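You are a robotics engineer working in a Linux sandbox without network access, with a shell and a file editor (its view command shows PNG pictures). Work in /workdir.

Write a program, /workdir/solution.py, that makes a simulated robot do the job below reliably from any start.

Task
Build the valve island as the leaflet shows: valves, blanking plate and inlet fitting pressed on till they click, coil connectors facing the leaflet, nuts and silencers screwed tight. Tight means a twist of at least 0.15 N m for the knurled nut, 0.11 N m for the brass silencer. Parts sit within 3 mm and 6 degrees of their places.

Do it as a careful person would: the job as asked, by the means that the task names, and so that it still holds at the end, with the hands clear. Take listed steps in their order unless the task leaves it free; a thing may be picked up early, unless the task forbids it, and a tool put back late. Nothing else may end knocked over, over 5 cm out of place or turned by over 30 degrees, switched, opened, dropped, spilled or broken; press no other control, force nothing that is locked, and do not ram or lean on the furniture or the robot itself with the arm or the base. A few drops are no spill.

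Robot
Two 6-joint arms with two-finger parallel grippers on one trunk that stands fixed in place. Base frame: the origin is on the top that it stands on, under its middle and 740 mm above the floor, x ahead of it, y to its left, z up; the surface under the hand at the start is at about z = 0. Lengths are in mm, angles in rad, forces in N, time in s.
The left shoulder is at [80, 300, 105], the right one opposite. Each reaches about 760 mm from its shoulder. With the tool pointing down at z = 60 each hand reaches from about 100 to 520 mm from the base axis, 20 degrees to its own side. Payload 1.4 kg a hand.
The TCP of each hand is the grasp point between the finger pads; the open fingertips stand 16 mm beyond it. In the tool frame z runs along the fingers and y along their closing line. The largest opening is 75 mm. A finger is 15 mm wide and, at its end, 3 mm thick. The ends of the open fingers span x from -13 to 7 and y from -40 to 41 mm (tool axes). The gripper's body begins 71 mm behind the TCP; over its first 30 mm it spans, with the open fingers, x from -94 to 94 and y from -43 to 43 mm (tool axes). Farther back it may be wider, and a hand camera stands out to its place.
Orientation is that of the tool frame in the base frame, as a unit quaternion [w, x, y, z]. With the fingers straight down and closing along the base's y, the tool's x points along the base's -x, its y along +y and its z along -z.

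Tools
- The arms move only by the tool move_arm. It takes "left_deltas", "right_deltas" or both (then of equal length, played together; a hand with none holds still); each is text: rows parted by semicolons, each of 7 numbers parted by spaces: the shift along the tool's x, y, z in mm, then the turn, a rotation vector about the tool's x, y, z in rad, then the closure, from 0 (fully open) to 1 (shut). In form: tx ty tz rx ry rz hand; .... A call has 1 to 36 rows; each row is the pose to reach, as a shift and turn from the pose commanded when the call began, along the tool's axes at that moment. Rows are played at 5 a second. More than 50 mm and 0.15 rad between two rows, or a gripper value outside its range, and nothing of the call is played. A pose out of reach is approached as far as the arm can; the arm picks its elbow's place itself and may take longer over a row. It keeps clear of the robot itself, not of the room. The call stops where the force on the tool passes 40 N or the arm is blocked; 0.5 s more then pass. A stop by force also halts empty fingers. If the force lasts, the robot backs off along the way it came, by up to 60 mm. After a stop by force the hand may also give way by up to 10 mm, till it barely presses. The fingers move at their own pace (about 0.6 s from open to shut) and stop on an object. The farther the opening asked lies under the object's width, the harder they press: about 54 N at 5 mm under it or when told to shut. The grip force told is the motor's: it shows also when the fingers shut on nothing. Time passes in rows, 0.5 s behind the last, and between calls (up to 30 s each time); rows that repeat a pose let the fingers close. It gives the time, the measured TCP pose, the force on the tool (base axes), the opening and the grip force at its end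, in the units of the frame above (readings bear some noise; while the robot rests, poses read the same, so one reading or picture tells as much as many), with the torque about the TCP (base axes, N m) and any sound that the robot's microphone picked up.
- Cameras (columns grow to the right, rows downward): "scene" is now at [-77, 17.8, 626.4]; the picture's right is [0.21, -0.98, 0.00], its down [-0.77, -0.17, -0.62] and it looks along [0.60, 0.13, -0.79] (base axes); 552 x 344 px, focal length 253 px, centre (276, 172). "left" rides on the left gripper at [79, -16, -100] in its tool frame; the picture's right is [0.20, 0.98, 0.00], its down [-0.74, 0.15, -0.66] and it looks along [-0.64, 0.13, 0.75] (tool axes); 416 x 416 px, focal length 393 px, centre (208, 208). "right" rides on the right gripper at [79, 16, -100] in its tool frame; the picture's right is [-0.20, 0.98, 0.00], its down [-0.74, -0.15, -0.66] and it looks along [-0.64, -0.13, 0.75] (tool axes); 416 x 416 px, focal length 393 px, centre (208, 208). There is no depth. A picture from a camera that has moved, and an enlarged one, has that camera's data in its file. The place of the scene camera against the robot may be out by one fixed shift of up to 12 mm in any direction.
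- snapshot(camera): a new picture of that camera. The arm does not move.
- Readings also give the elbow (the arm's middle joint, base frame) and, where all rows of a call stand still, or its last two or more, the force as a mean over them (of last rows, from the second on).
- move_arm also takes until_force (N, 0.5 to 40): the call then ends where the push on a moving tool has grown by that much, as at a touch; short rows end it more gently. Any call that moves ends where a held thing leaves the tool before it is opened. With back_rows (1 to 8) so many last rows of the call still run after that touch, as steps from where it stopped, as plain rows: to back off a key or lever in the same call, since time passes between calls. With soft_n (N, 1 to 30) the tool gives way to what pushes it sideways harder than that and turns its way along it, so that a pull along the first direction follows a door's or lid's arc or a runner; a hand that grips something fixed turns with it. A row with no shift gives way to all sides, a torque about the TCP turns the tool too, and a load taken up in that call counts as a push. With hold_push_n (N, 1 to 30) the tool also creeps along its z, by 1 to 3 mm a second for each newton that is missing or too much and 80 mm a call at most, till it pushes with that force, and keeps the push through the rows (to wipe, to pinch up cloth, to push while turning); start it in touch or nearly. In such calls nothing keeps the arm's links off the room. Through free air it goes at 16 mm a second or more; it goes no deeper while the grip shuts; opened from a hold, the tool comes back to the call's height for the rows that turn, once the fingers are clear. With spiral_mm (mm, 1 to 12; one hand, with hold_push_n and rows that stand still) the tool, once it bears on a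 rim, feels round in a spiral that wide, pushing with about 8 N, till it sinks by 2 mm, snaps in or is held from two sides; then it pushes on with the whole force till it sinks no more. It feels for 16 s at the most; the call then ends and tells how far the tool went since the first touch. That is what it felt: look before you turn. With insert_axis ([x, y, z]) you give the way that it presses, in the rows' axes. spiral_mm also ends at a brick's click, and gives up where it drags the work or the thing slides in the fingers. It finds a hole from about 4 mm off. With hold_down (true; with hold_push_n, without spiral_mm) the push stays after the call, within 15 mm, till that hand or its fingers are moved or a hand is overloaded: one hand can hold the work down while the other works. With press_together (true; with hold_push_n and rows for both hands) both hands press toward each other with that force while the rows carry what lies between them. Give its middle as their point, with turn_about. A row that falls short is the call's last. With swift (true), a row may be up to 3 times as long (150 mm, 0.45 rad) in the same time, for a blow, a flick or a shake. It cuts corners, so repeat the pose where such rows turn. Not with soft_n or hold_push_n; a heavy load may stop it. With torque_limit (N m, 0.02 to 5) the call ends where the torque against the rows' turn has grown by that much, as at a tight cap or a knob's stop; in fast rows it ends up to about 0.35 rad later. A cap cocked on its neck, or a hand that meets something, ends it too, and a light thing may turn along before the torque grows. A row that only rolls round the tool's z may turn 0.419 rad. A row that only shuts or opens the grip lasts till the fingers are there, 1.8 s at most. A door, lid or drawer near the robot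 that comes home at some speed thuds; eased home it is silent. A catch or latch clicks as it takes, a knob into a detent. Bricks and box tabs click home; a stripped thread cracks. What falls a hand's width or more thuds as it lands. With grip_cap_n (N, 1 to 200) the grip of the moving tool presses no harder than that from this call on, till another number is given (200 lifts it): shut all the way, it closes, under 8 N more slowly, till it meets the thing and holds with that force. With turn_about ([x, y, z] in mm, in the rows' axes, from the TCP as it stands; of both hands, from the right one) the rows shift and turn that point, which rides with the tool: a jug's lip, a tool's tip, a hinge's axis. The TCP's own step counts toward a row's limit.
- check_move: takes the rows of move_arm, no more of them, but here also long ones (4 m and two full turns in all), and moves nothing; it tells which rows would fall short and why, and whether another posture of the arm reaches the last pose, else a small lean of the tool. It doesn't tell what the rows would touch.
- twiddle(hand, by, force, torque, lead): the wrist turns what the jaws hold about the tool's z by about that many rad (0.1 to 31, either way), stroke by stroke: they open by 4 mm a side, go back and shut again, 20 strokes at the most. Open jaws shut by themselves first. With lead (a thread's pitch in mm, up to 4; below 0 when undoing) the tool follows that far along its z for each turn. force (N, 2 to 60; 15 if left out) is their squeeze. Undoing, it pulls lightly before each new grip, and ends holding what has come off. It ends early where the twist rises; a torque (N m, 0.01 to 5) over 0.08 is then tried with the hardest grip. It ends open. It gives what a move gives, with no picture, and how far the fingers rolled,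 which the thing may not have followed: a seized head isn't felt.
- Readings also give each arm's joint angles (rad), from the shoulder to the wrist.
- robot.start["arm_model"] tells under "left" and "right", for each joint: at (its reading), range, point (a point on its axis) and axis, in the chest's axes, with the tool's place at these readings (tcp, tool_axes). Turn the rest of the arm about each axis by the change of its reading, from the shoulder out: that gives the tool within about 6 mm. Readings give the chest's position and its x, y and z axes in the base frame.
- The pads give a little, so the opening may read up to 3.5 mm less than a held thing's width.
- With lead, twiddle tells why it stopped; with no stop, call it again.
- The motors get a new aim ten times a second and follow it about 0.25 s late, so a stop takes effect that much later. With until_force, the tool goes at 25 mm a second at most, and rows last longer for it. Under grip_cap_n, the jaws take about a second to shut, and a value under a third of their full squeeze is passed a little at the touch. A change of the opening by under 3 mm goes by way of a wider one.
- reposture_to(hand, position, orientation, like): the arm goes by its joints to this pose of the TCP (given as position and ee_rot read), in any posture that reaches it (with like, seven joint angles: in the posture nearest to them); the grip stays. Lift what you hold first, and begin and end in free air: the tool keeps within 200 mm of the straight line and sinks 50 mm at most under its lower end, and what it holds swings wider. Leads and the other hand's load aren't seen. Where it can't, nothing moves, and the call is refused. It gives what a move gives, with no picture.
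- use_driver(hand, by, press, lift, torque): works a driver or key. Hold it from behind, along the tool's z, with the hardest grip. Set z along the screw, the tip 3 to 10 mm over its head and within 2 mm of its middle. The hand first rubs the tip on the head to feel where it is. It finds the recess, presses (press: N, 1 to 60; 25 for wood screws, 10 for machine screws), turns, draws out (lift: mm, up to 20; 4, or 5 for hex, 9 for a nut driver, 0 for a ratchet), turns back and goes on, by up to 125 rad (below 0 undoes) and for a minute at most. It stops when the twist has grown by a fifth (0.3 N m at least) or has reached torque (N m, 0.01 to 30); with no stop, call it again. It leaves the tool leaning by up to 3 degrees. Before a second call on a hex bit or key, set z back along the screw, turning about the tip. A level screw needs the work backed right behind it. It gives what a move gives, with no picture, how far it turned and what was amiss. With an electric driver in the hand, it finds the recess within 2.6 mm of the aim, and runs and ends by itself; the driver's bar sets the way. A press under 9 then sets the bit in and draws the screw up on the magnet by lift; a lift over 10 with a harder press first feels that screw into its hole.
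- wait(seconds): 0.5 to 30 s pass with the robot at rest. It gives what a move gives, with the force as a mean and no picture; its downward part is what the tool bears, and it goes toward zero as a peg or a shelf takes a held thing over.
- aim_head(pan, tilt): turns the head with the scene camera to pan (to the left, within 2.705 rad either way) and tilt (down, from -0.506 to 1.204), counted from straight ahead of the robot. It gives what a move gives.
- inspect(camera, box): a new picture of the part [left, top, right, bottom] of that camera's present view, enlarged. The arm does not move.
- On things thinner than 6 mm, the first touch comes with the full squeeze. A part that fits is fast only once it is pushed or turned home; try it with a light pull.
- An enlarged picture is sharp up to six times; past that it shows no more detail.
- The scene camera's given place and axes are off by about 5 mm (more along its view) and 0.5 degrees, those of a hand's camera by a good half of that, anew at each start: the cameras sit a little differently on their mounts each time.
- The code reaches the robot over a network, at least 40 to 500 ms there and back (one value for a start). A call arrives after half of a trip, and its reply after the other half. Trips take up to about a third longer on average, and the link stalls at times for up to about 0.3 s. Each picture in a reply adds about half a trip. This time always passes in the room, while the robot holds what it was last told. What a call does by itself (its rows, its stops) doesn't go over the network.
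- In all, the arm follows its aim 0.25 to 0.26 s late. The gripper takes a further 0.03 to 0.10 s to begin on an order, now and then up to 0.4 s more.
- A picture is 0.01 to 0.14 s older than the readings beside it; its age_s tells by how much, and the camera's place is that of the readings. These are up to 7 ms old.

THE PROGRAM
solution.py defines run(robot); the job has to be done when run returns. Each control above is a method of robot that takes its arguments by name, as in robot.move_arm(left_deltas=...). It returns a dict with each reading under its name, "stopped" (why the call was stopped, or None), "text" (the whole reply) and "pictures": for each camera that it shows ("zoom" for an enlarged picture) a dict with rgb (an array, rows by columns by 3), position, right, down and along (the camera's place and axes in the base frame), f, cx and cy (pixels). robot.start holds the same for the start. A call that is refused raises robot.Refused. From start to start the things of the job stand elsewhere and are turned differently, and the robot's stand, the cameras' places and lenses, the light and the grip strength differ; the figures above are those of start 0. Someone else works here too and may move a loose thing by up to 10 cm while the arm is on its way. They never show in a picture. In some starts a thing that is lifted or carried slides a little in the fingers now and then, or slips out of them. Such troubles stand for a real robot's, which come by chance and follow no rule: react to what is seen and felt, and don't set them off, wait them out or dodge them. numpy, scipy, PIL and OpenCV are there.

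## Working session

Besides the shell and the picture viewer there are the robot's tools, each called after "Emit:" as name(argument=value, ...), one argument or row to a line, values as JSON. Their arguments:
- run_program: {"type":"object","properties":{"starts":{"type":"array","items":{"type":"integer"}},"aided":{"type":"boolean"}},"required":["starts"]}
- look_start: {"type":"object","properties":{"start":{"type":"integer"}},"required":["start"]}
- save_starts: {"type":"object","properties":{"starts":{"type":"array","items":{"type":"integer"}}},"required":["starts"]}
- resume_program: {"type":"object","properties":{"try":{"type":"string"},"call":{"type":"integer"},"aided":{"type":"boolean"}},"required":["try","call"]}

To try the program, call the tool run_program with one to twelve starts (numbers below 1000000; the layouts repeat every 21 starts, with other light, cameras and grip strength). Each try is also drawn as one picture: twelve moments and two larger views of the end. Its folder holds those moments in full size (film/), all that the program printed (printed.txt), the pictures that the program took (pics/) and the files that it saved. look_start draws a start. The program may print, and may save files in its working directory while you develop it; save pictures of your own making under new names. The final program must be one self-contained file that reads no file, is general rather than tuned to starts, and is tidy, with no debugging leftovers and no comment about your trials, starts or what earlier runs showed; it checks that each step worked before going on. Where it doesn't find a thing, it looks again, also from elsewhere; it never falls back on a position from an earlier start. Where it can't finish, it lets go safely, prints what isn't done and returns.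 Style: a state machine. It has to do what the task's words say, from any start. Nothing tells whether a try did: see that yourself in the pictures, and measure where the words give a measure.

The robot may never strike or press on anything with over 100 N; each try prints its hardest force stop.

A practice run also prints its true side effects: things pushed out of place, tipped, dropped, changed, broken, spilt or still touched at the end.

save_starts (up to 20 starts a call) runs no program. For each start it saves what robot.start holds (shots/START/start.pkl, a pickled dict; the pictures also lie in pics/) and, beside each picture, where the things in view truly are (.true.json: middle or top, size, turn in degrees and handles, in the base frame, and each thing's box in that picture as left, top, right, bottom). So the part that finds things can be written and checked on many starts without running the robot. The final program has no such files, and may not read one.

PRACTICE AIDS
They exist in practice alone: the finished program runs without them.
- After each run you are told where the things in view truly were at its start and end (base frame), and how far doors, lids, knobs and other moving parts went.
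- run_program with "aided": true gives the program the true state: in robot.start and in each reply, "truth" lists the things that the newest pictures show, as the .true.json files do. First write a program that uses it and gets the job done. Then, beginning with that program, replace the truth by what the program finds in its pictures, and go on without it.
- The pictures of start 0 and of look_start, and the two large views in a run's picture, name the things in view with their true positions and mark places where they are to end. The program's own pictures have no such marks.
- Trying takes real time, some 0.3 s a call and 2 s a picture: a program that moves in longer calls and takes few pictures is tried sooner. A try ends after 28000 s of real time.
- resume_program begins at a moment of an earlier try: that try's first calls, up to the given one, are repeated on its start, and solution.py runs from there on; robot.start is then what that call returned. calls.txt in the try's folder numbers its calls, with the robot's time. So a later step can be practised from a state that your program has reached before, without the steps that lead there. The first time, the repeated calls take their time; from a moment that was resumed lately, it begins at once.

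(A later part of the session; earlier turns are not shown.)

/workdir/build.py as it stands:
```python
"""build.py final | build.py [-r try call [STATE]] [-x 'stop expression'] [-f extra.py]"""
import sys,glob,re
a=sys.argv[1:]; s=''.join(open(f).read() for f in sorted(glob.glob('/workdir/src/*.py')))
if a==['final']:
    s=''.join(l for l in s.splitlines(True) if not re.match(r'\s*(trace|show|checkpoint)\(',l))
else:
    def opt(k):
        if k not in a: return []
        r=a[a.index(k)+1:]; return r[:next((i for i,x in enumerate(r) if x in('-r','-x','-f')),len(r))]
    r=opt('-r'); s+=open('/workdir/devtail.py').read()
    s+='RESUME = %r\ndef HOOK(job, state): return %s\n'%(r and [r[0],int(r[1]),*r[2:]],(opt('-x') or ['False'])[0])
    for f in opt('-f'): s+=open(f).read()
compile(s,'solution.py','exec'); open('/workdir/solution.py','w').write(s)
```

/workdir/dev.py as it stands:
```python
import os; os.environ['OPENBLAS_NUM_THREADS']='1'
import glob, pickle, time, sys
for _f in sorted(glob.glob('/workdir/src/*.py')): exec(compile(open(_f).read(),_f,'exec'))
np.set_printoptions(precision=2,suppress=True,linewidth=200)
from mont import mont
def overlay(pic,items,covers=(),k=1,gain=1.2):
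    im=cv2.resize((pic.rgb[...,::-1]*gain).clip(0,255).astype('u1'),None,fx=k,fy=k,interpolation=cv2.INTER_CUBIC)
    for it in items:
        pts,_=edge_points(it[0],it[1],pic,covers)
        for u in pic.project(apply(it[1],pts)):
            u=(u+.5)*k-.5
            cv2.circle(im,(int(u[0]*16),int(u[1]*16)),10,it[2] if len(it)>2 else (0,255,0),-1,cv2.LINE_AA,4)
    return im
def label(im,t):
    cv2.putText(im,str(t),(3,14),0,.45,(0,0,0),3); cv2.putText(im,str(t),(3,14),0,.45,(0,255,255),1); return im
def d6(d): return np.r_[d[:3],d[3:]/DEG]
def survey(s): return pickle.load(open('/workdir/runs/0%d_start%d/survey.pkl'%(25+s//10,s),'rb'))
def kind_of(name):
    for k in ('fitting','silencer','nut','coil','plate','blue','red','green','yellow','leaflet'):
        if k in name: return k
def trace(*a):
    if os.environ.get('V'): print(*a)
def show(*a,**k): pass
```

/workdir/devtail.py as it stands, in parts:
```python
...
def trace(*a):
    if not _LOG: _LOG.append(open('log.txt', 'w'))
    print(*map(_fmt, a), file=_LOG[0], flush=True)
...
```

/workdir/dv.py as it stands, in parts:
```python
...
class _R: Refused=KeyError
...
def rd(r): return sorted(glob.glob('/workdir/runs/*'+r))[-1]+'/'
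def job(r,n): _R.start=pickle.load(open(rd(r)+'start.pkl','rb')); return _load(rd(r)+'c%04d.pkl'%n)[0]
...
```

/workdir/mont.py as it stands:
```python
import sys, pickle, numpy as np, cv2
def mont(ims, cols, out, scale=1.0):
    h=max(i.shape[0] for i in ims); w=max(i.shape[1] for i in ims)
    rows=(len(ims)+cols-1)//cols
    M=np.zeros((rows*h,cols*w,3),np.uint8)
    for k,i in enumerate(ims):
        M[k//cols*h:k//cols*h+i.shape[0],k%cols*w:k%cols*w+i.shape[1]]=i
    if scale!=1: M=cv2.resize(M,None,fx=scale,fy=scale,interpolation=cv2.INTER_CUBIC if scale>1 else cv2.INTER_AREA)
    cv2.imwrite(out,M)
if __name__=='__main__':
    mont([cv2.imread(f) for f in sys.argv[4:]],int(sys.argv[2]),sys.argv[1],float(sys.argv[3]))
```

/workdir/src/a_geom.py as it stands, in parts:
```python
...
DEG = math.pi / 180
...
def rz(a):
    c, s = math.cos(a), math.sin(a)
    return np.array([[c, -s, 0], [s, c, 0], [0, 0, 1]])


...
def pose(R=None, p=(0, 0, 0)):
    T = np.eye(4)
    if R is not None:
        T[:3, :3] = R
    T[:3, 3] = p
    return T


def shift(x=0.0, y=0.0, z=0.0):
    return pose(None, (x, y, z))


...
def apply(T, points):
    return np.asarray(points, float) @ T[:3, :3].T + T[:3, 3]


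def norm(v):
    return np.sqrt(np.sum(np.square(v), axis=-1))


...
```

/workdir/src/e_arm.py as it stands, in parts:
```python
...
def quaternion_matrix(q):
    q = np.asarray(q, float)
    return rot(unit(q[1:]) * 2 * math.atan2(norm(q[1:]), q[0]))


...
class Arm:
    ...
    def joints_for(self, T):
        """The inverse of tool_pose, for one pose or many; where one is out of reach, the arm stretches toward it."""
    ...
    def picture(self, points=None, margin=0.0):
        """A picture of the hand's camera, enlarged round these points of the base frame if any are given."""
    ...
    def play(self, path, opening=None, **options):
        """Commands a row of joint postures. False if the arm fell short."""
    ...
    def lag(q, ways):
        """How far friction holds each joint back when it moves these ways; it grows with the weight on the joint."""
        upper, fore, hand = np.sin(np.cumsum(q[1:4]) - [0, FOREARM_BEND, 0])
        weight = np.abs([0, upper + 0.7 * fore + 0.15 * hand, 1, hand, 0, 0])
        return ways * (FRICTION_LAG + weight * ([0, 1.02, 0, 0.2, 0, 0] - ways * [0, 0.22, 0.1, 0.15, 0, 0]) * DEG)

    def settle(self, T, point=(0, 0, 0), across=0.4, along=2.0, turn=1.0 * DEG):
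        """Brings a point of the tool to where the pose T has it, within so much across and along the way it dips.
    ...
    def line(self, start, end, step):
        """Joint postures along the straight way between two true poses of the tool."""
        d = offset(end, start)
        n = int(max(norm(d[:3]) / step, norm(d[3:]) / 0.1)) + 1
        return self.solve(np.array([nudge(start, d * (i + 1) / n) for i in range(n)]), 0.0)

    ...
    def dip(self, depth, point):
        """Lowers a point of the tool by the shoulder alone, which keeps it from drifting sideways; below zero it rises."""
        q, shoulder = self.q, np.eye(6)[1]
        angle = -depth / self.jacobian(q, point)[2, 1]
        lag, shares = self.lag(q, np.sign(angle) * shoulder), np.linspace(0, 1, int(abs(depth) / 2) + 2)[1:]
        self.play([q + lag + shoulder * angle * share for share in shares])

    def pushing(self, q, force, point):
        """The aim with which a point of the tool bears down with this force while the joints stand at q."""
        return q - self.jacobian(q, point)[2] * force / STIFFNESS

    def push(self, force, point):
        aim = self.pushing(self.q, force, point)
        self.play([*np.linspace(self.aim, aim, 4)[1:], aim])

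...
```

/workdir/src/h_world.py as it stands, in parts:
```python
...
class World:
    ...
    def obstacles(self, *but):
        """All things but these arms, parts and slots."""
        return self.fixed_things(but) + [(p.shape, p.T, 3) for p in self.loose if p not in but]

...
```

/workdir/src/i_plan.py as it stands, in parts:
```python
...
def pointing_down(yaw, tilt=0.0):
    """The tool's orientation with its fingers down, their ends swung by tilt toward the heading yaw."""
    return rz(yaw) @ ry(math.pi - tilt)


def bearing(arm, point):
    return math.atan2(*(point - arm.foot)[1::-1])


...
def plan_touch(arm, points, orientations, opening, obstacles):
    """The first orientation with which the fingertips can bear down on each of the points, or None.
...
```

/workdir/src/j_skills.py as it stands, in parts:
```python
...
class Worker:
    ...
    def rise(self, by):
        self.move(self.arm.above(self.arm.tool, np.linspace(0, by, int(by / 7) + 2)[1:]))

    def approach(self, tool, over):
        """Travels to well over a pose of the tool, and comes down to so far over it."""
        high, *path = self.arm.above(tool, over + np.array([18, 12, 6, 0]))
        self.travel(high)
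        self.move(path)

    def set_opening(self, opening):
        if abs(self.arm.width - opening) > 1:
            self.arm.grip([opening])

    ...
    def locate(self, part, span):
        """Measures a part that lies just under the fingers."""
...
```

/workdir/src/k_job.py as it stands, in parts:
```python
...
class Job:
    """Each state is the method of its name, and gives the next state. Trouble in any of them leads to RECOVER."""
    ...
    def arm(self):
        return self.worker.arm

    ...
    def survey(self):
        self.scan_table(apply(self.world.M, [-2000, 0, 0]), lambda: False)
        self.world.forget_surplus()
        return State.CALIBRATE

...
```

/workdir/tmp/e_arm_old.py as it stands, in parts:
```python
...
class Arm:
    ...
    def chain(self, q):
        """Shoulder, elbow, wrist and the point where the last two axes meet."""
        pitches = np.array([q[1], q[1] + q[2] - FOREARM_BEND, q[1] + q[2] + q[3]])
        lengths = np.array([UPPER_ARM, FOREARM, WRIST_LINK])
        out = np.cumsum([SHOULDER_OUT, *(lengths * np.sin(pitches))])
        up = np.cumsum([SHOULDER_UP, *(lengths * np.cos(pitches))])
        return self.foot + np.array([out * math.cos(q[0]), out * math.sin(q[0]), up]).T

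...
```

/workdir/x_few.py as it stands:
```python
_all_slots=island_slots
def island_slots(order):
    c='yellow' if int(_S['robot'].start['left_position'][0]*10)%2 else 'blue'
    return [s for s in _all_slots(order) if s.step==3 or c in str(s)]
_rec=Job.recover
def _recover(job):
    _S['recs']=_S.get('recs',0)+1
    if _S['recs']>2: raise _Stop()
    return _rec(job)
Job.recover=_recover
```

View /workdir/tmp/a.png

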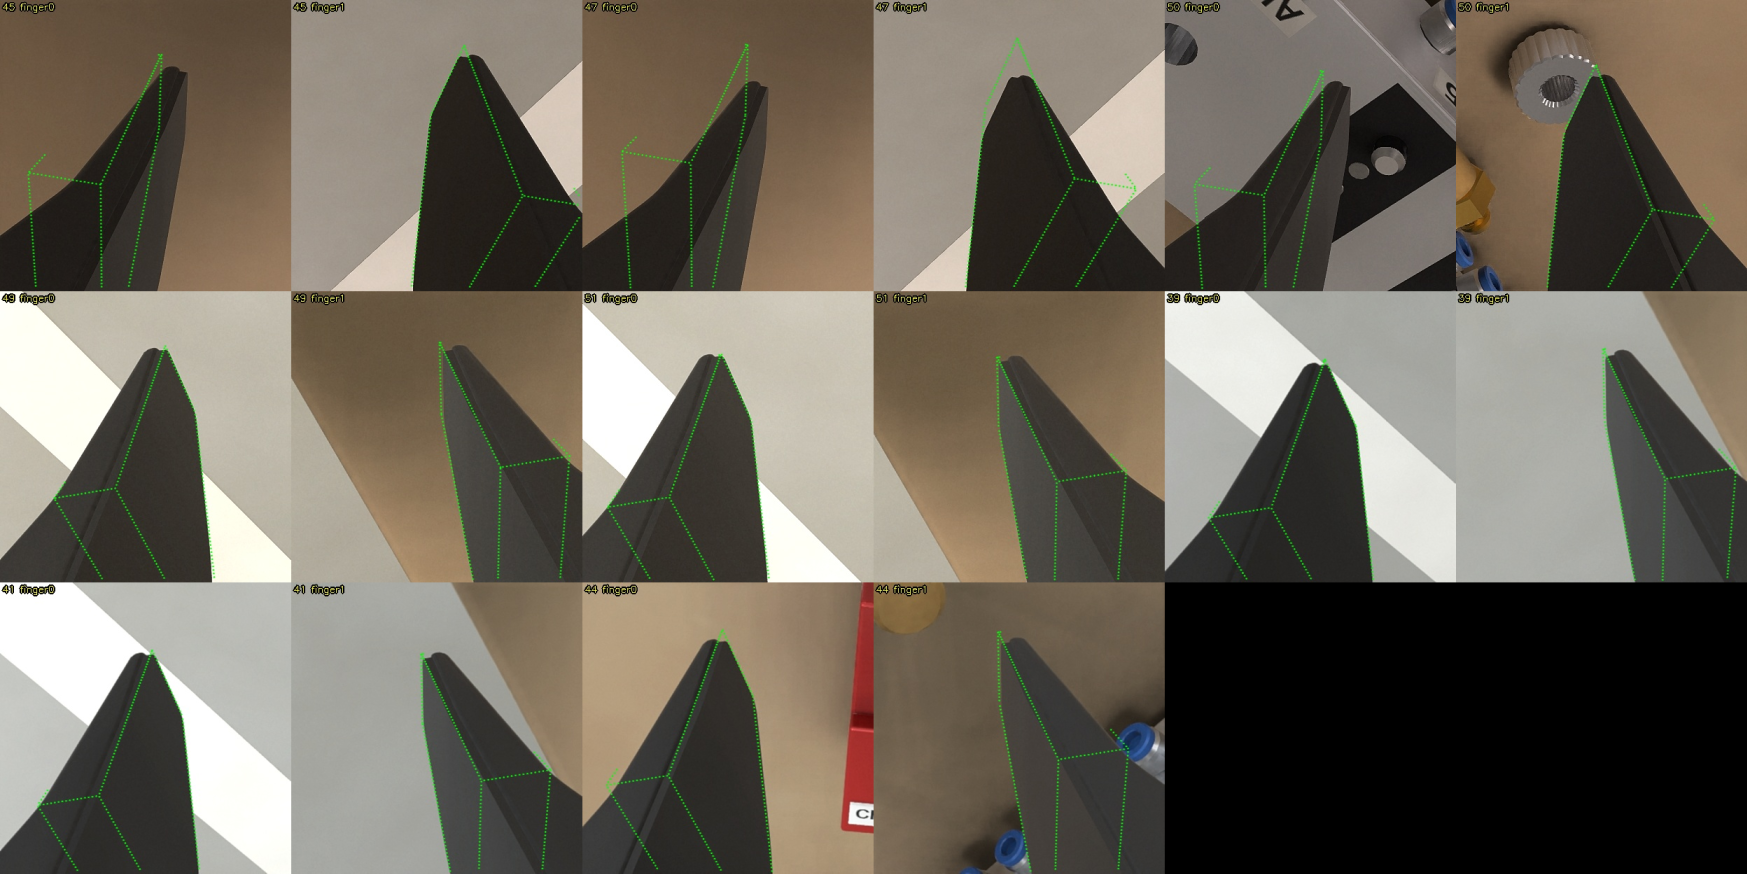

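```bash
cd /workdir
cat src/b_shapes.py; cat t14.py; python3 - <<'E'
import json,glob,numpy as np,pickle,math
for L in range(20):
    seen={}
    for f in glob.glob('shots/%d/pics/*.true.json'%L)+glob.glob('shots/%d/*.true.json'%L):
        d=json.load(open(f)); d=d if isinstance(d,list) else d.get('things',d)
        for t in d: seen[(t['name'],tuple(t['centre']))]=t
    for f in glob.glob('runs/*_start%d/survey.pkl'%L):
        try:
            for t in pickle.load(open(f,'rb'))['truth']: seen[(t['name'],tuple(t['centre']))]=t
        except Exception as e: pass
    out=[]
    for t in seen.values():
        if t['name']=='leaflet': continue
        c=np.array(t['centre'][:2]); v=min((c-[60,300],c-[60,-300]),key=np.linalg.norm); r=np.linalg.norm(v)
        if r>590: out.append('%s r%d phi%d'%(t['name'].replace('solenoid ','').replace('knurled ','').replace(' valve','').replace('blanking ',''),r,(t['yaw']+90-math.degrees(math.atan2(v[1],v[0]))+180)%360-180))
    print(L,len(seen),'; '.join(out))
E
```

```text
# ----------------------------------------------------------------------------------------------------------
# Shapes
# ----------------------------------------------------------------------------------------------------------

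class Solid:
    """A convex body between two rings of corners. A smooth one shows its side edges only as an outline."""

    def __init__(self, low, high, colour=None, smooth=False, fillet=0.0):
        low, high = np.asarray(low, float), np.asarray(high, float)
        n = len(low)
        self.corners, self.colour, self.smooth, self.fillet = np.vstack([low, high]), colour, smooth, fillet
        self.centre = self.corners.mean(0)
        self.radius = norm(self.corners - self.centre).max()
        self.faces = [[i, (i + 1) % n, n + (i + 1) % n, n + i] for i in range(n)]
        self.faces += [list(range(n)), list(range(n, 2 * n))]
        planes = []
        for face in self.faces:
            ring = self.corners[face]
            normal = unit(np.cross(ring - ring[0], np.roll(ring, -1, 0) - ring[0]).sum(0))
            normal = normal * np.sign(normal @ (ring.mean(0) - self.centre))
            planes.append([*normal, (ring @ normal).max()])
        self.planes = np.array(planes)
        edges = [(i, (i + 1) % n, i, n, 0) for i in range(n)]
        edges += [(n + i, n + (i + 1) % n, i, n + 1, 0) for i in range(n)]
        edges += [(i, n + i, i, (i - 1) % n, int(smooth)) for i in range(n)]
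        self.edges = np.array(edges)

    def moved(self, T):
        return Solid(*np.split(apply(T, self.corners), 2), self.colour, self.smooth, self.fillet)

    def facing(self, eye):
        return self.planes[:, :3] @ eye > self.planes[:, 3]

    def seen_edges(self, eye):
        """For each edge in sight: its two ends, and the shift to where its rounding makes it appear."""
        front = self.facing(eye)
        a, b = front[self.edges[:, 2]], front[self.edges[:, 3]]
        seen = np.where(self.edges[:, 4], a ^ b, a | b)
        ends, normals = self.corners[self.edges[seen, :2]], self.planes[self.edges[seen, 2:4], :3].sum(1)
        outward = np.cross(ends[:, 1] - ends[:, 0], ends[:, 0] - eye)
        outward = np.where((a ^ b)[seen, None], outward * np.sign(np.sum(outward * normals, 1))[:, None], normals)
        return np.concatenate([ends, (self.fillet * (unit(outward) - normals))[:, None]], 1)

    def hides(self, points, eye, grow):
        """Which points this body, grown on all sides, hides from the eye."""
        hidden = np.zeros(len(points), bool)
        rays = points - eye
        near = norm(np.cross(unit(rays), self.centre - eye)) < self.radius + 2 * max(grow, 0)
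        if near.any():
            room = self.planes[:, 3] + grow - self.planes[:, :3] @ eye
            pace = rays[near] @ self.planes[:, :3].T
            t = room / np.where(np.abs(pace) < 1e-9, 1e-9, pace)
            enter = np.where(pace <= -1e-9, t, 0).max(1)
            hidden[near] = enter < np.where(pace > -1e-9, t, 1).min(1).clip(None, 1)
        return hidden


def rectangle(x0, x1, y0, y1, z):
    return np.array([[x0, y0, z], [x1, y0, z], [x1, y1, z], [x0, y1, z]], float)


def circle(r, z, x=0.0, y=0.0, n=24, phase=0.0):
    a = phase + np.arange(n) * 2 * math.pi / n
    r = r / math.cos(math.pi / n) ** (0.7 if n > 6 else 1)
    return np.c_[x + r * np.cos(a), y + r * np.sin(a), np.full(n, float(z))]


def box(x0, x1, y0, y1, z0, z1, colour=None, fillet=0.0):
    return Solid(rectangle(x0, x1, y0, y1, z0), rectangle(x0, x1, y0, y1, z1), colour, fillet=fillet)


def drum(r, z0, z1, colour=None, x=0.0, y=0.0, top=None, n=24):
    return Solid(circle(r, z0, x, y, n), circle(top or r, z1, x, y, n), colour, smooth=True)


def hexagon(flats, z0, z1, colour):
    return Solid(*(circle(flats / 2, z, n=6, phase=math.pi / 2) for z in (z0, z1)), colour)


class Shape:
    """Solids, with flat marks on them: rings that run counter-clockwise as seen from outside, and a colour."""

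    def __init__(self, solids, marks=()):
        self.solids, self.marks = list(solids), list(marks)
        self.corners = np.vstack([s.corners for s in self.solids])
        self.low, self.high = self.corners.min(0), self.corners.max(0)
        self.centre = (self.low + self.high) / 2
        self.radius = norm(self.corners - self.centre).max()
        self.mark_normals = [np.cross(r[1] - r[0], r[2] - r[1]) for r, _ in self.marks]
        self.planes = np.vstack([s.planes for s in self.solids])
        self.first_planes = np.cumsum([0] + [len(s.planes) for s in self.solids[:-1]])
        self.stack_axis = np.ptp([s.centre for s in self.solids], axis=0).argmax()

    def rim(self):
        """Points all along the edges."""
        spacing = 3 + self.radius / 20
        points = np.vstack([np.linspace(a, b, int(norm(b - a) / spacing) + 2)
                            for s in self.solids for a, b in s.corners[s.edges[:, :2]]])
        points = np.vstack([self.corners, points])
        return points[np.unique(np.round(points / 2.5), axis=0, return_index=True)[1]]

    def distance(self, points):
        """A lower bound of each point's distance; below zero inside."""
        return np.maximum.reduceat(self.planes[:, :3] @ points.T - self.planes[:, 3:], self.first_planes).min(0)

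    def seen_marks(self, eye):
        return [m for m, normal in zip(self.marks, self.mark_normals) if normal @ (eye - m[0][0]) > 0]

    def seen_edges(self, eye):
        rings = [np.stack([ring, np.roll(ring, -1, 0), 0 * ring], 1) for ring, _ in self.seen_marks(eye)]
        return np.concatenate([s.seen_edges(eye) for s in self.solids] + rings)

    def hides(self, points, eye, grow):
        hidden = np.zeros(len(points), bool)
        if (norm(np.cross(unit(points - eye), self.centre - eye)) < self.radius + 2 * max(grow, 0)).any():
            for solid in self.solids:
                hidden |= solid.hides(points, eye, grow)
        return hidden


def gap(things, others, most=30.0):
    """The least distance between two lists of (shape, pose), as far as it is under most."""
    for (a, A, *_), (b, B, *_) in itertools.product(things, others):
        between = A[:3, :3] @ a.centre + A[:3, 3] - B[:3, :3] @ b.centre - B[:3, 3]
        if between @ between < (a.radius + b.radius + most) ** 2:
            D = inv(B) @ A
            for shape, points in ((b, apply(D, a.rim)), (a, (b.rim - D[:3, 3]) @ D[:3, :3])):
                points = points[((points > shape.low - max(most, 0)) & (points < shape.high + max(most, 0))).all(1)]
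                if len(points):
                    most = min(most, shape.distance(points).min())
    return most


def lowest(things):
    return min((shape.corners @ T[2, :3]).min() + T[2, 3] for shape, T in things)


from dev import *
LL=pickle.load(open('tmp/LL.pkl','rb'))
def make(s):
    D=survey(s); M=D['M']; dz=shift(z=-M[2,3]); M=dz@M
    for p in [D['man']]+[p for _,p in D['tiles']]: p.camera=dz@p.camera
    class r: start=pickle.load(open('shots/%d/start.pkl'%s,'rb'))
    arms=[Arm(r,h) for h in('left','right')]
    for A,q in zip(arms,D['q']): A.told=A.commanded=A.tool_pose(q)
    W=World(sorted(arms,key=lambda a:norm(a.foot-M[:3,3]))); W.M=M=pose(rz(yaw_of(M)),M[:3,3]); L=LL[s]
    W.fixtures+=[(MANIFOLD,M,4),(MANIFOLD_BASE,M,4),(RACK,find_rack(D['man'],M) if find_rack(D['man'],M) is not None else M@shift(-97,122),4),(EASEL,pose(rz(yaw_of(L)),L[:3,3]*[1,1,0]),8)]
    W.slots=island_slots(('blue','red','plate','green','yellow'))
    fn='tmp/W%d.pkl'%s
    if os.path.exists(fn): W.loose,W.bare=pickle.load(open(fn,'rb'))
    else:
        tab=table_colour(D['man'],M)
        for (x,y),p in D['tiles']:
            c=apply(M,[x,y,0]); W.notice(type('H',(),{'table':tab}),p,c,112); p._tones=None
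        W.forget_surplus(); pickle.dump((W.loose,W.bare),open(fn,'wb'))
    return W
if __name__=='__main__':
  for s in map(int,sys.argv[1:]):
    W=make(s); out=[]; t0=time.time(); print(s,'missing',W.missing(),end=' ')
    for slot in W.slots:
        ps=sorted([p for p in W.loose if p.kind==slot.kind],key=lambda p:norm(p.middle-W.M[:3,3]))
        if not ps: continue
        p=ps[0]; txt=p.kind[:3]+':'
        for i in range(5):
            m=plan_move(W,p,slot)
            if m is None:
                txt+='NONE(%d)'%norm(p.middle-W.arms[0].foot); d=plan_slide(W,p)
                if d is None: txt+='!!!'; break
                txt+='S%d/%d'%(math.acos(-d[1][2,2])/DEG,norm(d[3])); p.T=shift(*d[3])@p.T; continue
            T=m.source@m.grip; pl=rate_grip(m.arm,T,m.width,(p.shape,m.source),W.obstacles(p,m.arm,W.arms[0]))[1]
            txt+='%s%d%s%s'%('m' if m.arm is W.arms[0] else 'O',round(-math.asin(T[2,0])/DEG),'w' if m.width>40 else '','(%.0f)'%pl if pl<4 else '')
            if m.final: break
            p.T=m.target
        if slot.kind in PITCH:
            r=plan_strokes(W.arms[0],apply(W.M@slot.seat,[0,0,20 if slot.kind=='nut' else 30]),8,32,W.obstacles(p,W.arms[0])); txt+='[%d/%d]'%(len(r)*7.5-7.5,round(math.acos(-r[0][2,2])/DEG))
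        out.append(txt); W.loose.remove(p); slot.filled=slot.done=True
    print('%.0fs'%(time.time()-t0),' '.join(out),flush=True)
0 16 yellow r704 phi47; plate r727 phi-98
1 17 blue r622 phi2; red r702 phi36
2 17 
3 17 nut r704 phi-159
4 17 coil r609 phi-179; nut r623 phi-167; nut r649 phi-148
5 16 coil r678 phi-151; coil r728 phi173; nut r632 phi-166
6 17 
7 17 green r659 phi-41; yellow r600 phi-139
8 16 blue r688 phi-2; yellow r760 phi119; plate r623 phi-112
9 17 nut r620 phi-134
10 17 
11 16 red r758 phi-91; green r719 phi8; yellow r629 phi-160
12 16 green r591 phi67; yellow r757 phi131; brass silencer r646 phi11
13 17 coil r632 phi-139; nut r624 phi167
14 17 red r616 phi-129; green r626 phi109; plate r755 phi84
15 17 coil r609 phi-152
16 17 plate r627 phi-166
17 17 nut r629 phi139
18 17 coil r712 phi-21; coil r656 phi85
19 17 coil r697 phi38; nut r708 phi-63
```

```bash
cd /workdir; cat > t18.py <<'E'
from dv import *
for s in (12,14,6,2,5,13,9,0):
    r='031_start%d'%s; n=int(sorted(glob.glob(rd(r)+'c0*'))[-1][-8:-4]); j=job(r,n); A=j.world.arms[0]; st=_R.start
    q=np.array(st[A.side+'_joint angles'])[[0,1,3,4,5,6]]; q[0]*=A.sign; q[4]-=math.pi/2
    told=pose(quaternion_matrix(st[A.side+'_ee_rot']),st[A.side+'_position'])
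    print(s,A.side,'q-IK(told)',(q-A.joints_for(told))/DEG,'q-IK(bias told)',(q-A.joints_for(A.bias@told))/DEG,'bias',A.bias[:3,3])
E
python3 t18.py; sed -n '/^== 90 t119 SL/,/^== 110 /p;/^== 121 t182 SL/,/^== 128 /p' runs/031_start0/log.txt | cut -c1-150
```

```text
== 90 t119 SLIDE plate
   #91 move_arm 1 t 120.90 F (-1.10 0.00 -0.60) M (0.03 -0.02 0.00) w 0.00 36.90 (545.40 514.40 121.20)
   #92 move_arm 19 t 125.50 F (-0.80 -0.50 1.00) M (0.06 -0.02 0.00) w 0.00 36.80 (712.80 622.50 71.00)
   #93 move_arm 5 t 127.20 F (0.90 0.80 1.60) M (0.01 -0.07 0.03) w 0.00 37.00 (707.10 620.40 15.70)
locate 0.63 [-6.5 0.8 4.6 1.2 -0.9 -0.4]
   #95 move_arm 4 t 129.30 F (-1.10 -0.90 0.90) M (-0.03 0.00 -0.01) w 0.00 36.30 (705.10 621.40 50.00)
   #96 move_arm 4 t 130.90 F (-2.30 -1.30 0.90) M (0.01 -0.03 -0.04) w 0.00 37.00 (705.10 621.00 49.10)
   #97 move_arm 4 t 132.40 F (1.90 1.10 0.40) M (-0.03 0.03 -0.01) w 0.00 37.50 (701.90 620.50 23.30)
   #98 move_arm 4 t 134.00 F (-0.90 -1.10 1.50) M (0.03 0.03 0.01) w 0.00 37.20 (710.10 623.70 66.10)
   #99 move_arm 4 t 135.50 F (1.60 0.20 0.00) M (-0.01 -0.02 -0.02) w 0.00 37.50 (703.30 619.90 21.70)
   #100 move_arm 4 t 137.00 F (-0.80 -1.70 0.50) M (0.00 -0.03 0.03) w 0.00 36.10 (702.60 620.70 39.50)
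   #101 move_arm 4 t 138.90 F (-0.40 -0.90 -0.80) M (0.00 -0.04 0.00) w 0.00 37.00 (702.90 620.40 23.30)
   #102 move_arm 4 t 140.60 F (0.90 0.90 -0.10) M (-0.01 0.03 0.00) w 0.00 37.00 (702.00 619.30 16.50)
   #103 move_arm 4 t 142.20 F (-1.80 -0.80 0.30) M (-0.01 0.01 0.00) w 0.00 36.70 (701.00 619.20 29.90)
   #104 move_arm 2 t 143.30 F (-2.10 -1.50 -1.60) M (-0.01 -0.09 -0.01) w 0.00 36.60 (701.60 619.80 25.40)
   #105 move_arm 2 t 144.50 F (3.40 1.80 0.50) M (-0.02 0.01 0.02) w 0.00 36.90 (701.00 619.70 23.10)
   #106 move_arm 4 t 146.00 F (-1.40 -0.70 -0.30) M (-0.01 -0.04 0.01) w 0.00 36.80 (702.50 619.80 25.00)
   #107 move_arm 6 t 148.10 F (-3.50 -2.30 2.00) M (0.05 -0.18 0.03) w 0.00 36.80 (704.40 621.10 18.60)
   #108 move_arm 4 t 149.70 F (-0.80 -1.70 1.30) M (-0.01 -0.04 0.01) w 0.00 37.00 (706.60 623.30 20.70)
touch [3.9 2.9 -3.5]
   #109 move_arm 33 t 157.00 F (-1.70 -0.60 0.70) M (0.03 -0.03 0.03) w 0.00 36.80 (599.90 561.00 5.10)
slid [-103.3 -61.3 -19.1] [-103.9 -60.0 0.0]
   #110 move_arm 9 t 159.50 F (0.50 0.10 0.60) M (-0.01 -0.02 0.01) w 0.00 37.10 (599.90 559.50 49.80)
== 110 t159 CHOOSE plate
== 121 t182 SLIDE plate
   #122 move_arm 20 t 187.60 F (-1.00 0.00 0.40) M (0.09 0.01 0.02) w 0.00 36.90 (709.50 623.70 54.70)
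   #123 move_arm 5 t 189.30 F (1.60 0.90 -0.20) M (0.00 0.03 0.00) w 0.00 37.00 (707.00 623.50 23.10)
locate 0.83 [-7.0 -4.2 5.5 1.4 -0.8 1.5]
   #125 move_arm 4 t 191.50 F (0.70 1.00 0.60) M (-0.01 0.03 0.01) w 0.00 36.90 (703.50 619.50 42.30)
   #126 move_arm 4 t 193.00 F (-0.20 -0.40 0.10) M (0.03 0.01 -0.01) w 0.00 36.70 (704.20 620.40 36.60)
   #127 move_arm 2 t 194.20 F (-1.90 -0.70 0.90) M (-0.01 -0.02 0.03) w 0.00 36.70 (705.60 621.70 52.40)
   #128 move_arm 4 t 195.60 F (0.90 0.70 1.70) M (-0.01 0.01 -0.03) w 0.00 0.00 (705.50 621.80 23.00)
  !128 stopped in row 4 (left hand): the force on the tool passed its limit at 40 N (the readings are from after the stop); the commanded pose is now 
TROUBLE the left arm was stopped: stopped in row 4 (left hand): the force on the tool passed its limit at 40 N (the readings are from after the stop);
== 128 t195 RECOVER plateTraceback (most recent call last):
  File "/workdir/t18.py", line 3, in <module>
    r='031_start%d'%s; n=int(sorted(glob.glob(rd(r)+'c0*'))[-1][-8:-4]); j=job(r,n); A=j.world.arms[0]; st=_R.start
                                                                                                           ^^
NameError: name '_R' is not defined
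```

```bash
cd /workdir; sed -i 's/st=_R.start/st=A.robot.start/' t18.py; python3 t18.py
```

```text
12 left q-IK(told) [   0.04   -0.06    0.08   -0.08    0.84 -110.36] q-IK(bias told) [  -4.72    2.6    -2.36   -0.26    0.95 -115.12] bias [-25.95   1.82   1.25]
14 left q-IK(told) [ 0.02  0.06 -0.07  0.11 -1.37  1.34] q-IK(bias told) [ 0.52  0.28 -0.44  0.25 -1.37  1.83] bias [-0.93 -3.27 -0.18]
6 left q-IK(told) [ 0.05  0.01  0.06 -0.04 -1.21  1.65] q-IK(bias told) [-0.46  4.   -4.97  0.99 -1.2   1.14] bias [-16.6    3.46   2.74]
2 right q-IK(told) [ 0.02 -0.02  0.01 -0.01 -0.03 -0.15] q-IK(bias told) [-0.23  4.18 -4.89  0.69 -0.03 -0.4 ] bias [-17.51   1.47   4.66]
5 right q-IK(told) [ 0.03  0.06 -0.03  0.11 -0.03  0.09] q-IK(bias told) [-0.05  1.81 -1.2  -0.46 -0.03  0.02] bias [-7.52  0.45  5.95]
13 right q-IK(told) [ 0.05 -0.06  0.25 -0.21 -0.09 -0.01] q-IK(bias told) [-1.06 -3.96  5.62 -1.67 -0.06 -1.11] bias [15.14  7.89 -1.96]
9 right q-IK(told) [-0.06  0.06 -0.09  0.11 -0.03  0.  ] q-IK(bias told) [-0.37  2.45 -2.41  0.06 -0.03 -0.31] bias [-10.04   1.94   4.83]
0 left q-IK(told) [-0.01  0.02 -0.02  0.03 -1.37  1.31] q-IK(bias told) [-0.04  1.83 -1.28 -0.53 -1.37  1.27] bias [-7.71  0.31  5.86]
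```

```bash
cd /workdir; cat > x_fric.py <<'E'
def _truth(job,name):
    job.arm.picture(); return [(t['centre'],t['yaw'],t['tilt']) for t in _S['truth'] if name in t['name']]
def _fric(job):
    W,w,A,part=job.world,job.worker,job.arm,job.part
    others=W.obstacles(part,*W.arms); w.set_opening(0); sg=1
    for tilt,roll in ((15,0),(55,90)):
      for N in (4,10,22):
        top=apply(part.T,[0,0,16]); b=bearing(A,top); step=-sg*22*rz(b)[:,0]
        touch=plan_touch(A,(top,top+step),[pointing_down(b,tilt*DEG)@rz(s*roll*DEG) for s in (1,-1)],0,others)
        if not touch: trace('no touch'); continue
        tool,c=touch; w.approach(tool,15); before=part.middle
        try: w.locate(part,25)
        except Trouble: trace('lost')
        tool=shift(*(part.middle-before))@tool
        A.settle(shift(z=8)@tool,c,1.5,3,3*DEG); t0=_truth(job,'plate'); A.dip(10,c); A.push(N,c); f0=A.force; T0=A.tool; F=[]
        path=A.line(T0,shift(*step)@T0,2.5)
        for chunk in np.array_split(np.arange(len(path)),3):
            A.play([A.pushing(path[i],N,c)+A.lag(path[i],np.sign(path[-1]-path[0]))*[1,0,1,1,0,0] for i in chunk]); F.append(A.force@rz(b))
        trace('DRAG',tilt,N,f0@rz(b),F,'moved',(A.tool-T0)[:3,3]@rz(b))
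        A.push(0,c); w.rise(20); trace('TRUTH',t0,_truth(job,'plate'))
Job.fetch=_fric
E
python3 build.py -r 031_start5 87 -f x_fric.py
```

```text
(no output)
```

Emit:
resume_program(
  try="031_start5",
  call=87,
  aided=true,
)

```text
start 5: the program ran to its end; ended at 227 s after 97 calls; force stops 0; side effects: none; picture: runs/032_start5/film.png
truly, at the start (base frame, mm): solenoid coil middle [726.0, -427.0, 14.0], turned 108.0 degrees; solenoid coil middle [784.0, -383.0, 14.0], turned 77.0 degrees; solenoid coil middle [416.0, -126.0, 14.0], turned 58.0 degrees; solenoid coil middle [549.0, -457.0, 14.0], turned 89.0 degrees; blue valve middle [333.0, 43.0, 33.0], turned 20.0 degrees; knurled nut middle [346.0, -46.0, 8.0], turned -172.0 degrees; red valve middle [314.0, -340.0, 33.0], turned 70.0 degrees; knurled nut middle [691.0, -339.0, 8.0], turned 100.0 degrees; green valve middle [394.0, 178.0, 33.0], turned -72.0 degrees; knurled nut middle [584.0, -120.0, 8.0], turned 24.0 degrees; yellow valve middle [226.0, -121.0, 33.0], turned -52.0 degrees; knurled nut middle [485.0, -196.0, 8.0], turned -99.0 degrees; brass silencer middle [258.0, -258.0, 22.0], turned -91.0 degrees; brass silencer middle [419.0, -390.0, 22.0], turned 53.0 degrees; blue inlet fitting middle [400.0, -313.0, 20.0], turned 174.0 degrees; blanking plate middle [132.0, 114.0, 8.0], turned -15.0 degrees
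truly, at the end (base frame, mm): solenoid coil middle [726.0, -427.0, 14.0], turned 108.0 degrees; solenoid coil middle [784.0, -383.0, 14.0], turned 77.0 degrees; solenoid coil middle [416.0, -126.0, 14.0], turned 58.0 degrees; solenoid coil middle [549.0, -457.0, 14.0], turned 89.0 degrees; blue valve middle [333.0, 43.0, 33.0], turned 20.0 degrees; knurled nut middle [346.0, -46.0, 8.0], turned -172.0 degrees; green valve middle [394.0, 178.0, 33.0], turned -72.0 degrees; knurled nut middle [584.0, -120.0, 8.0], turned 24.0 degrees; knurled nut middle [485.0, -196.0, 8.0], turned -99.0 degrees; blanking plate middle [123.0, 204.0, 8.0], turned -15.0 degrees
```

```bash
cd /workdir; bash lg 032_start5; for s in 12 13 2; do echo "--- $s"; bash lg 031_start$s 30 175 | grep -v "^island\|^load\|CHOOSE\|^settled\|^sight 0.9\|^finger"; done
```

```text
== 87 t0 FETCH plate
locate 0.86 [-1.7 -3.0 5.9 0.8 0.5 0.6]
DRAG 15 4 [0.1 0.1 4.1] ([3.2 0.0 7.7] [4.3 -0.9 6.5] [3.7 -0.4 6.2]) moved [-2.2 1.2 0.3]
TRUTH (((132.00 114.00 8.00) -15.00 0)) (((132.00 114.00 8.00) -15.00 0))
locate 0.11 [0.7 14.2 13.8 -0.0 -0.0 -0.3]
lost
DRAG 15 10 [0.2 0.2 5.1] ([2.7 -0.8 12.3] [2.7 -0.5 11.1] [4.0 -0.7 11.2]) moved [-2.7 1.7 -0.6]
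TRUTH (((123.00 204.00 8.00) -15.00 0)) (((123.00 204.00 8.00) -15.00 0))
locate 0.12 [1.5 15.6 15.6 -0.0 -0.0 -0.3]
lost
DRAG 15 22 [1.6 0.2 17.2] ([0.8 -0.9 23.1] [2.5 0.3 21.4] [2.4 -0.6 21.1]) moved [-4.5 1.6 -2.1]
TRUTH (((123.00 204.00 8.00) -15.00 0)) (((123.00 204.00 8.00) -15.00 0))
locate 0.13 [-7.2 26.6 14.6 -0.2 0.1 -0.3]
lost
  !137 right hand out of reach, approached as far as the arm can: row 2 (row 2: the arm would meet the robot's body; short by 4.0 mm and 0.0 rad)
  !138 right hand out of reach, approached as far as the arm can: row 1 (row 1: the arm would meet the robot's body; short by 27.0 mm and 0.052 rad)
DRAG 55 4 [-0.1 0.3 1.3] ([2.5 0.6 1.5] [3.0 1.3 1.5] [2.8 0.6 1.7]) moved [-7.0 -1.2 -5.4]
TRUTH (((123.00 204.00 8.00) -15.00 0)) (((123.00 204.00 8.00) -15.00 0))
locate 0.08 [-10.1 23.8 14.6 -0.0 0.1 -2.9]
lost
  !158 right hand out of reach, approached as far as the arm can: row 3 (row 3: the arm would meet the robot's body; short by 3.0 mm and 0.0 rad)
  !159 right hand out of reach, approached as far as the arm can: row 1 (row 1: the arm would meet the robot's body; short by 18.0 mm and 0.052 rad)
  !160 right hand out of reach, approached as far as the arm can: row 1 (row 1: the arm would meet the robot's body; short by 27.0 mm and 0.07 rad)
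  !161 right hand out of reach, approached as far as the arm can: row 1 (row 1: the arm would meet the robot's body; short by 28.0 mm and 0.07 rad)
  !162 right hand out of reach, approached as far as the arm can: row 1 (row 1: the arm would meet the robot's body; short by 31.0 mm and 0.07 rad)
DRAG 55 10 [1.0 0.9 2.0] ([-0.5 -0.1 0.7] [-0.4 1.2 1.8] [0.8 0.1 1.2]) moved [-0.3 -0.1 -0.4]
TRUTH (((123.00 204.00 8.00) -15.00 0)) (((123.00 204.00 8.00) -15.00 0))
locate 0.11 [-8.5 24.4 14.5 -0.0 -0.1 -0.0]
lost
  !178 right hand out of reach, approached as far as the arm can: row 1 (row 1: the arm would meet the robot's body; short by 10.0 mm and 0.035 rad)
  !179 right hand out of reach, approached as far as the arm can: row 1 (row 1: the arm would meet the robot's body; short by 39.0 mm and 0.105 rad)
  !180 right hand out of reach, approached as far as the arm can: row 1 (row 1: the arm would meet the robot's body; short by 41.0 mm and 0.105 rad)
  !181 right hand out of reach, approached as far as the arm can: row 1 (row 1: the arm would meet the robot's body; short by 41.0 mm and 0.105 rad)
DRAG 55 22 [1.0 1.0 5.0] ([0.1 1.0 4.8] [0.5 1.4 6.1] [-0.0 1.2 4.3]) moved [-0.0 0.0 0.0]
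TRUTH (((123.00 204.00 8.00) -15.00 0)) (((123.00 204.00 8.00) -15.00 0))
--- 12
== 35 t28 CALIBRATE 
  !42 left hand out of reach, approached as far as the arm can: row 7 (row 7: joint 4 at its end (1 is at the shoulder); short by 12.0 mm and 0.035 rad)
TROUBLE the left arm fell short
== 42 t36 RECOVER 
== 43 t37 CALIBRATE 
  !46 left hand out of reach, approached as far as the arm can: row 9 (row 9: joint 4 at its end (1 is at the shoulder); short by 38.0 mm and 0.087 rad)
TROUBLE the left arm fell short
== 46 t42 RECOVER 
== 47 t43 CALIBRATE 
  !50 left hand out of reach, approached as far as the arm can: row 9 (row 9: joint 4 at its end (1 is at the shoulder); short by 37.0 mm and 0.087 rad)
TROUBLE the left arm fell short
== 50 t48 RECOVER 
stopped by hook
--- 13
== 39 t29 CALIBRATE 
errors [-0.0 -0.0 0.8 2.9 2.6 -0.5] [-3.7 -5.2 0.7] [0.1 -0.2 0.1 0.0 0.2]
hemmed in coil
== 49 t60 EXAMINE fitting
examine coil ((0.66 [2.1 -5.0 -0.0 0.1 -0.1 0.8]))
== 51 t65 EXAMINE fitting
examine fitting ((0.46 [0.7 -0.8 0.0 0.0 0.0 -0.5]))
== 53 t70 EXAMINE fitting
examine plate ((0.74 [-6.0 6.5 0.4 0.1 0.0 0.0]))
== 55 t80 FETCH plate
fetch right plate tilt -0.03 width 26 44 9.00 False
  !58 right hand out of reach, approached as far as the arm can: row 3 (row 3: the arm would meet the robot's body; short by 5.0 mm and 0.0 rad)
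TROUBLE the right arm fell short
== 58 t92 RECOVER plate
== 60 t96 EXAMINE fitting
examine plate ((0.75 [-1.0 0.2 0.5 0.0 -0.0 0.1]))
== 62 t104 FETCH plate
fetch right plate tilt 19.93 width 26 44 9.00 False
locate 0.98 [0.4 -3.0 1.3 -0.6 0.4 -0.3]
at grip [0.9 0.0 0.8 0.1 -0.0 -0.1]
== 73 t125 SET_DOWN plate
set down [-0.7 -0.5 2.0 -0.2 -0.0 0.2]
== 80 t136 EXAMINE plate
examine plate ((0.71 [1.8 3.0 0.7 0.4 -0.0 -0.2]))
== 82 t139 FETCH plate
fetch right plate tilt 0.02 width 26 44 9.00 True
locate 0.97 [-1.5 -1.7 1.7 0.4 -0.2 0.1]
at grip [-0.2 -0.5 -0.5 -0.2 -0.0 0.0]
== 92 t160 INSERT plate
dipped 6.58 [-1.0 0.1 0.6 -0.1 0.6 0.2]
== 104 t177 SEAT plate
  !105 heard: snap
down [-0.6 0.1 0.4 0.0 0.4 0.0] heard: snap
pushed [-0.8 -0.1 0.4 0.0 0.4 0.0] heard: snap
== 108 t183 VERIFY plate
seated 0.98 [-0.1 -0.1 0.3 -0.4 0.2 0.1]
== 110 t183 EXAMINE fitting
examine nut ((0.67 [1.2 -1.3 -0.0 0.0 -0.0 0.7]))
== 112 t192 EXAMINE fitting
examine fitting ((0.42 [-1.5 0.7 -0.0 0.1 -0.0 0.4]))
== 114 t195 FETCH nut on the coil on the blue valve
fetch right nut tilt 0.02 width 22 40 9.00 False
locate 0.90 [-1.7 -0.1 2.0 -0.0 -0.1 4.5]
at grip [-0.5 0.2 -0.5 -0.2 0.5 -0.1]
== 125 t218 SET_DOWN nut on the coil on the blue valve
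set down [-1.1 -0.3 2.3 -0.1 0.5 0.1]
== 132 t234 EXAMINE nut on the coil on the blue valve
examine nut ((0.63 [1.6 1.6 -0.0 0.8 -0.1 159.9]))
== 134 t238 SLIDE fitting
locate 0.80 [-0.6 -0.1 0.4 -0.2 -0.0 0.3]
touch [-3.7 -0.5 0.7]
slid [-30.7 -23.4 -2.4] [-22.6 -22.6 0.0]
== 144 t261 EXAMINE fitting
examine fitting ((0.45 [13.3 14.5 8.4 26.3 -87.0 24.5]))
== 146 t264 FETCH fitting
fetch right fitting tilt -0.02 width 17.50 35.50 5.48 False
locate 0.80 [-1.8 0.6 1.5 0.5 1.0 -0.1]
at grip [0.3 -0.2 1.2 0.3 -0.1 -0.1]
== 156 t279 SET_DOWN fitting
set down [1.5 -2.7 7.3 -0.2 -0.4 0.7]
== 163 t295 EXAMINE fitting
examine fitting ((0.49 [-4.8 2.3 0.0 -2.3 -1.0 -0.8]))
== 165 t299 FETCH fitting
fetch right fitting tilt 29.98 width 17.50 35.50 9.00 True
locate 0.71 [4.4 -2.4 7.1 -0.9 -0.7 1.8]
at grip [0.3 0.5 1.9 0.3 -0.1 0.2]
== 186 t327 INSERT fitting
dipped 6.27 [-0.3 -1.2 6.8 0.0 0.8 -0.0]
== 215 t367 SEAT fitting
down [-0.2 -0.2 0.5 -0.2 0.3 149.7] 
  !220 heard: snap
pushed [0.4 -1.1 -0.5 -0.2 0.1 149.5] heard: snap
== 223 t380 VERIFY fitting
seated 0.86 [-0.2 -0.1 0.3 -1.6 -0.8 -31.1]
== 225 t380 EXAMINE blue valve
examine blue ((0.56 [-10.8 5.7 0.7 0.0 0.2 -0.0]))
== 227 t388 FETCH blue valve
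fetch right blue tilt -0.04 width 26 44 2.77 False
  !229 right hand out of reach, approached as far as the arm can: row 1 (row 1: the arm would meet the robot's body; short by 14.0 mm and 0.035 rad)
TROUBLE the right arm fell short
== 229 t392 RECOVER blue valve
== 231 t394 EXAMINE blue valve
examine blue ((0.43 [-2.6 -1.2 -0.3 -0.3 -0.1 1.4]))
== 233 t396 FETCH blue valve
fetch right blue tilt 0.22 width 26 44 2.66 False
  !235 right hand out of reach, approached as far as the arm can: row 3 (row 3: the arm would meet the other arm; short by 7.0 mm and 0.017 rad)
TROUBLE the right arm fell short
== 235 t402 RECOVER blue valve
stopped by hook
--- 2
== 37 t44 CALIBRATE 
errors [0.2 0.3 0.1 -4.2 1.1 0.4] [-4.0 -6.8 -1.3] [-0.1 -0.4 -0.0 -0.0 0.0]
== 53 t74 SEARCH 
hemmed in nut
== 149 t244 EXAMINE fitting
examine nut ()
TROUBLE the nut is not where it was
== 151 t254 RECOVER fitting
hemmed in coil
== 152 t256 EXAMINE fitting
examine coil ((0.62 [54.4 61.7 -0.1 0.0 -0.0 117.6]) (0.33 [0.3 0.4 -0.0 0.0 0.0 0.6]))
hemmed in coil
== 154 t261 FETCH coil on the blue valve
fetch right coil tilt -9.99 width 24 29.00 1.96 False
locate 0.72 [2.3 -2.2 -0.4 -0.5 -1.1 -0.5]
at grip [-0.1 0.4 0.8 -0.0 -0.2 0.1]
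== 178 t298 SET_DOWN coil on the blue valve
  !179 stopped in row 8 (right hand): the held thing left the tool; the commanded pose is now the measured one
TROUBLE the right arm was stopped: stopped in row 8 (right hand): the held thing left the tool; the commanded pose is now the measured one
== 179 t301 RECOVER coil on the blue valve
== 180 t302 EXAMINE fitting
examine fitting ((0.38 [3.1 -0.7 0.1 -0.0 -0.0 -0.8]))
== 182 t307 FETCH fitting
fetch right fitting tilt 9.98 width 17.50 35.50 9.00 True
  !185 right hand out of reach, approached as far as the arm can: row 1 (row 1: joint 4 at its end (1 is at the shoulder); short by 8.0 mm and 0.035 rad)
TROUBLE the right arm fell short
== 185 t315 RECOVER fitting
stopped by hook
```

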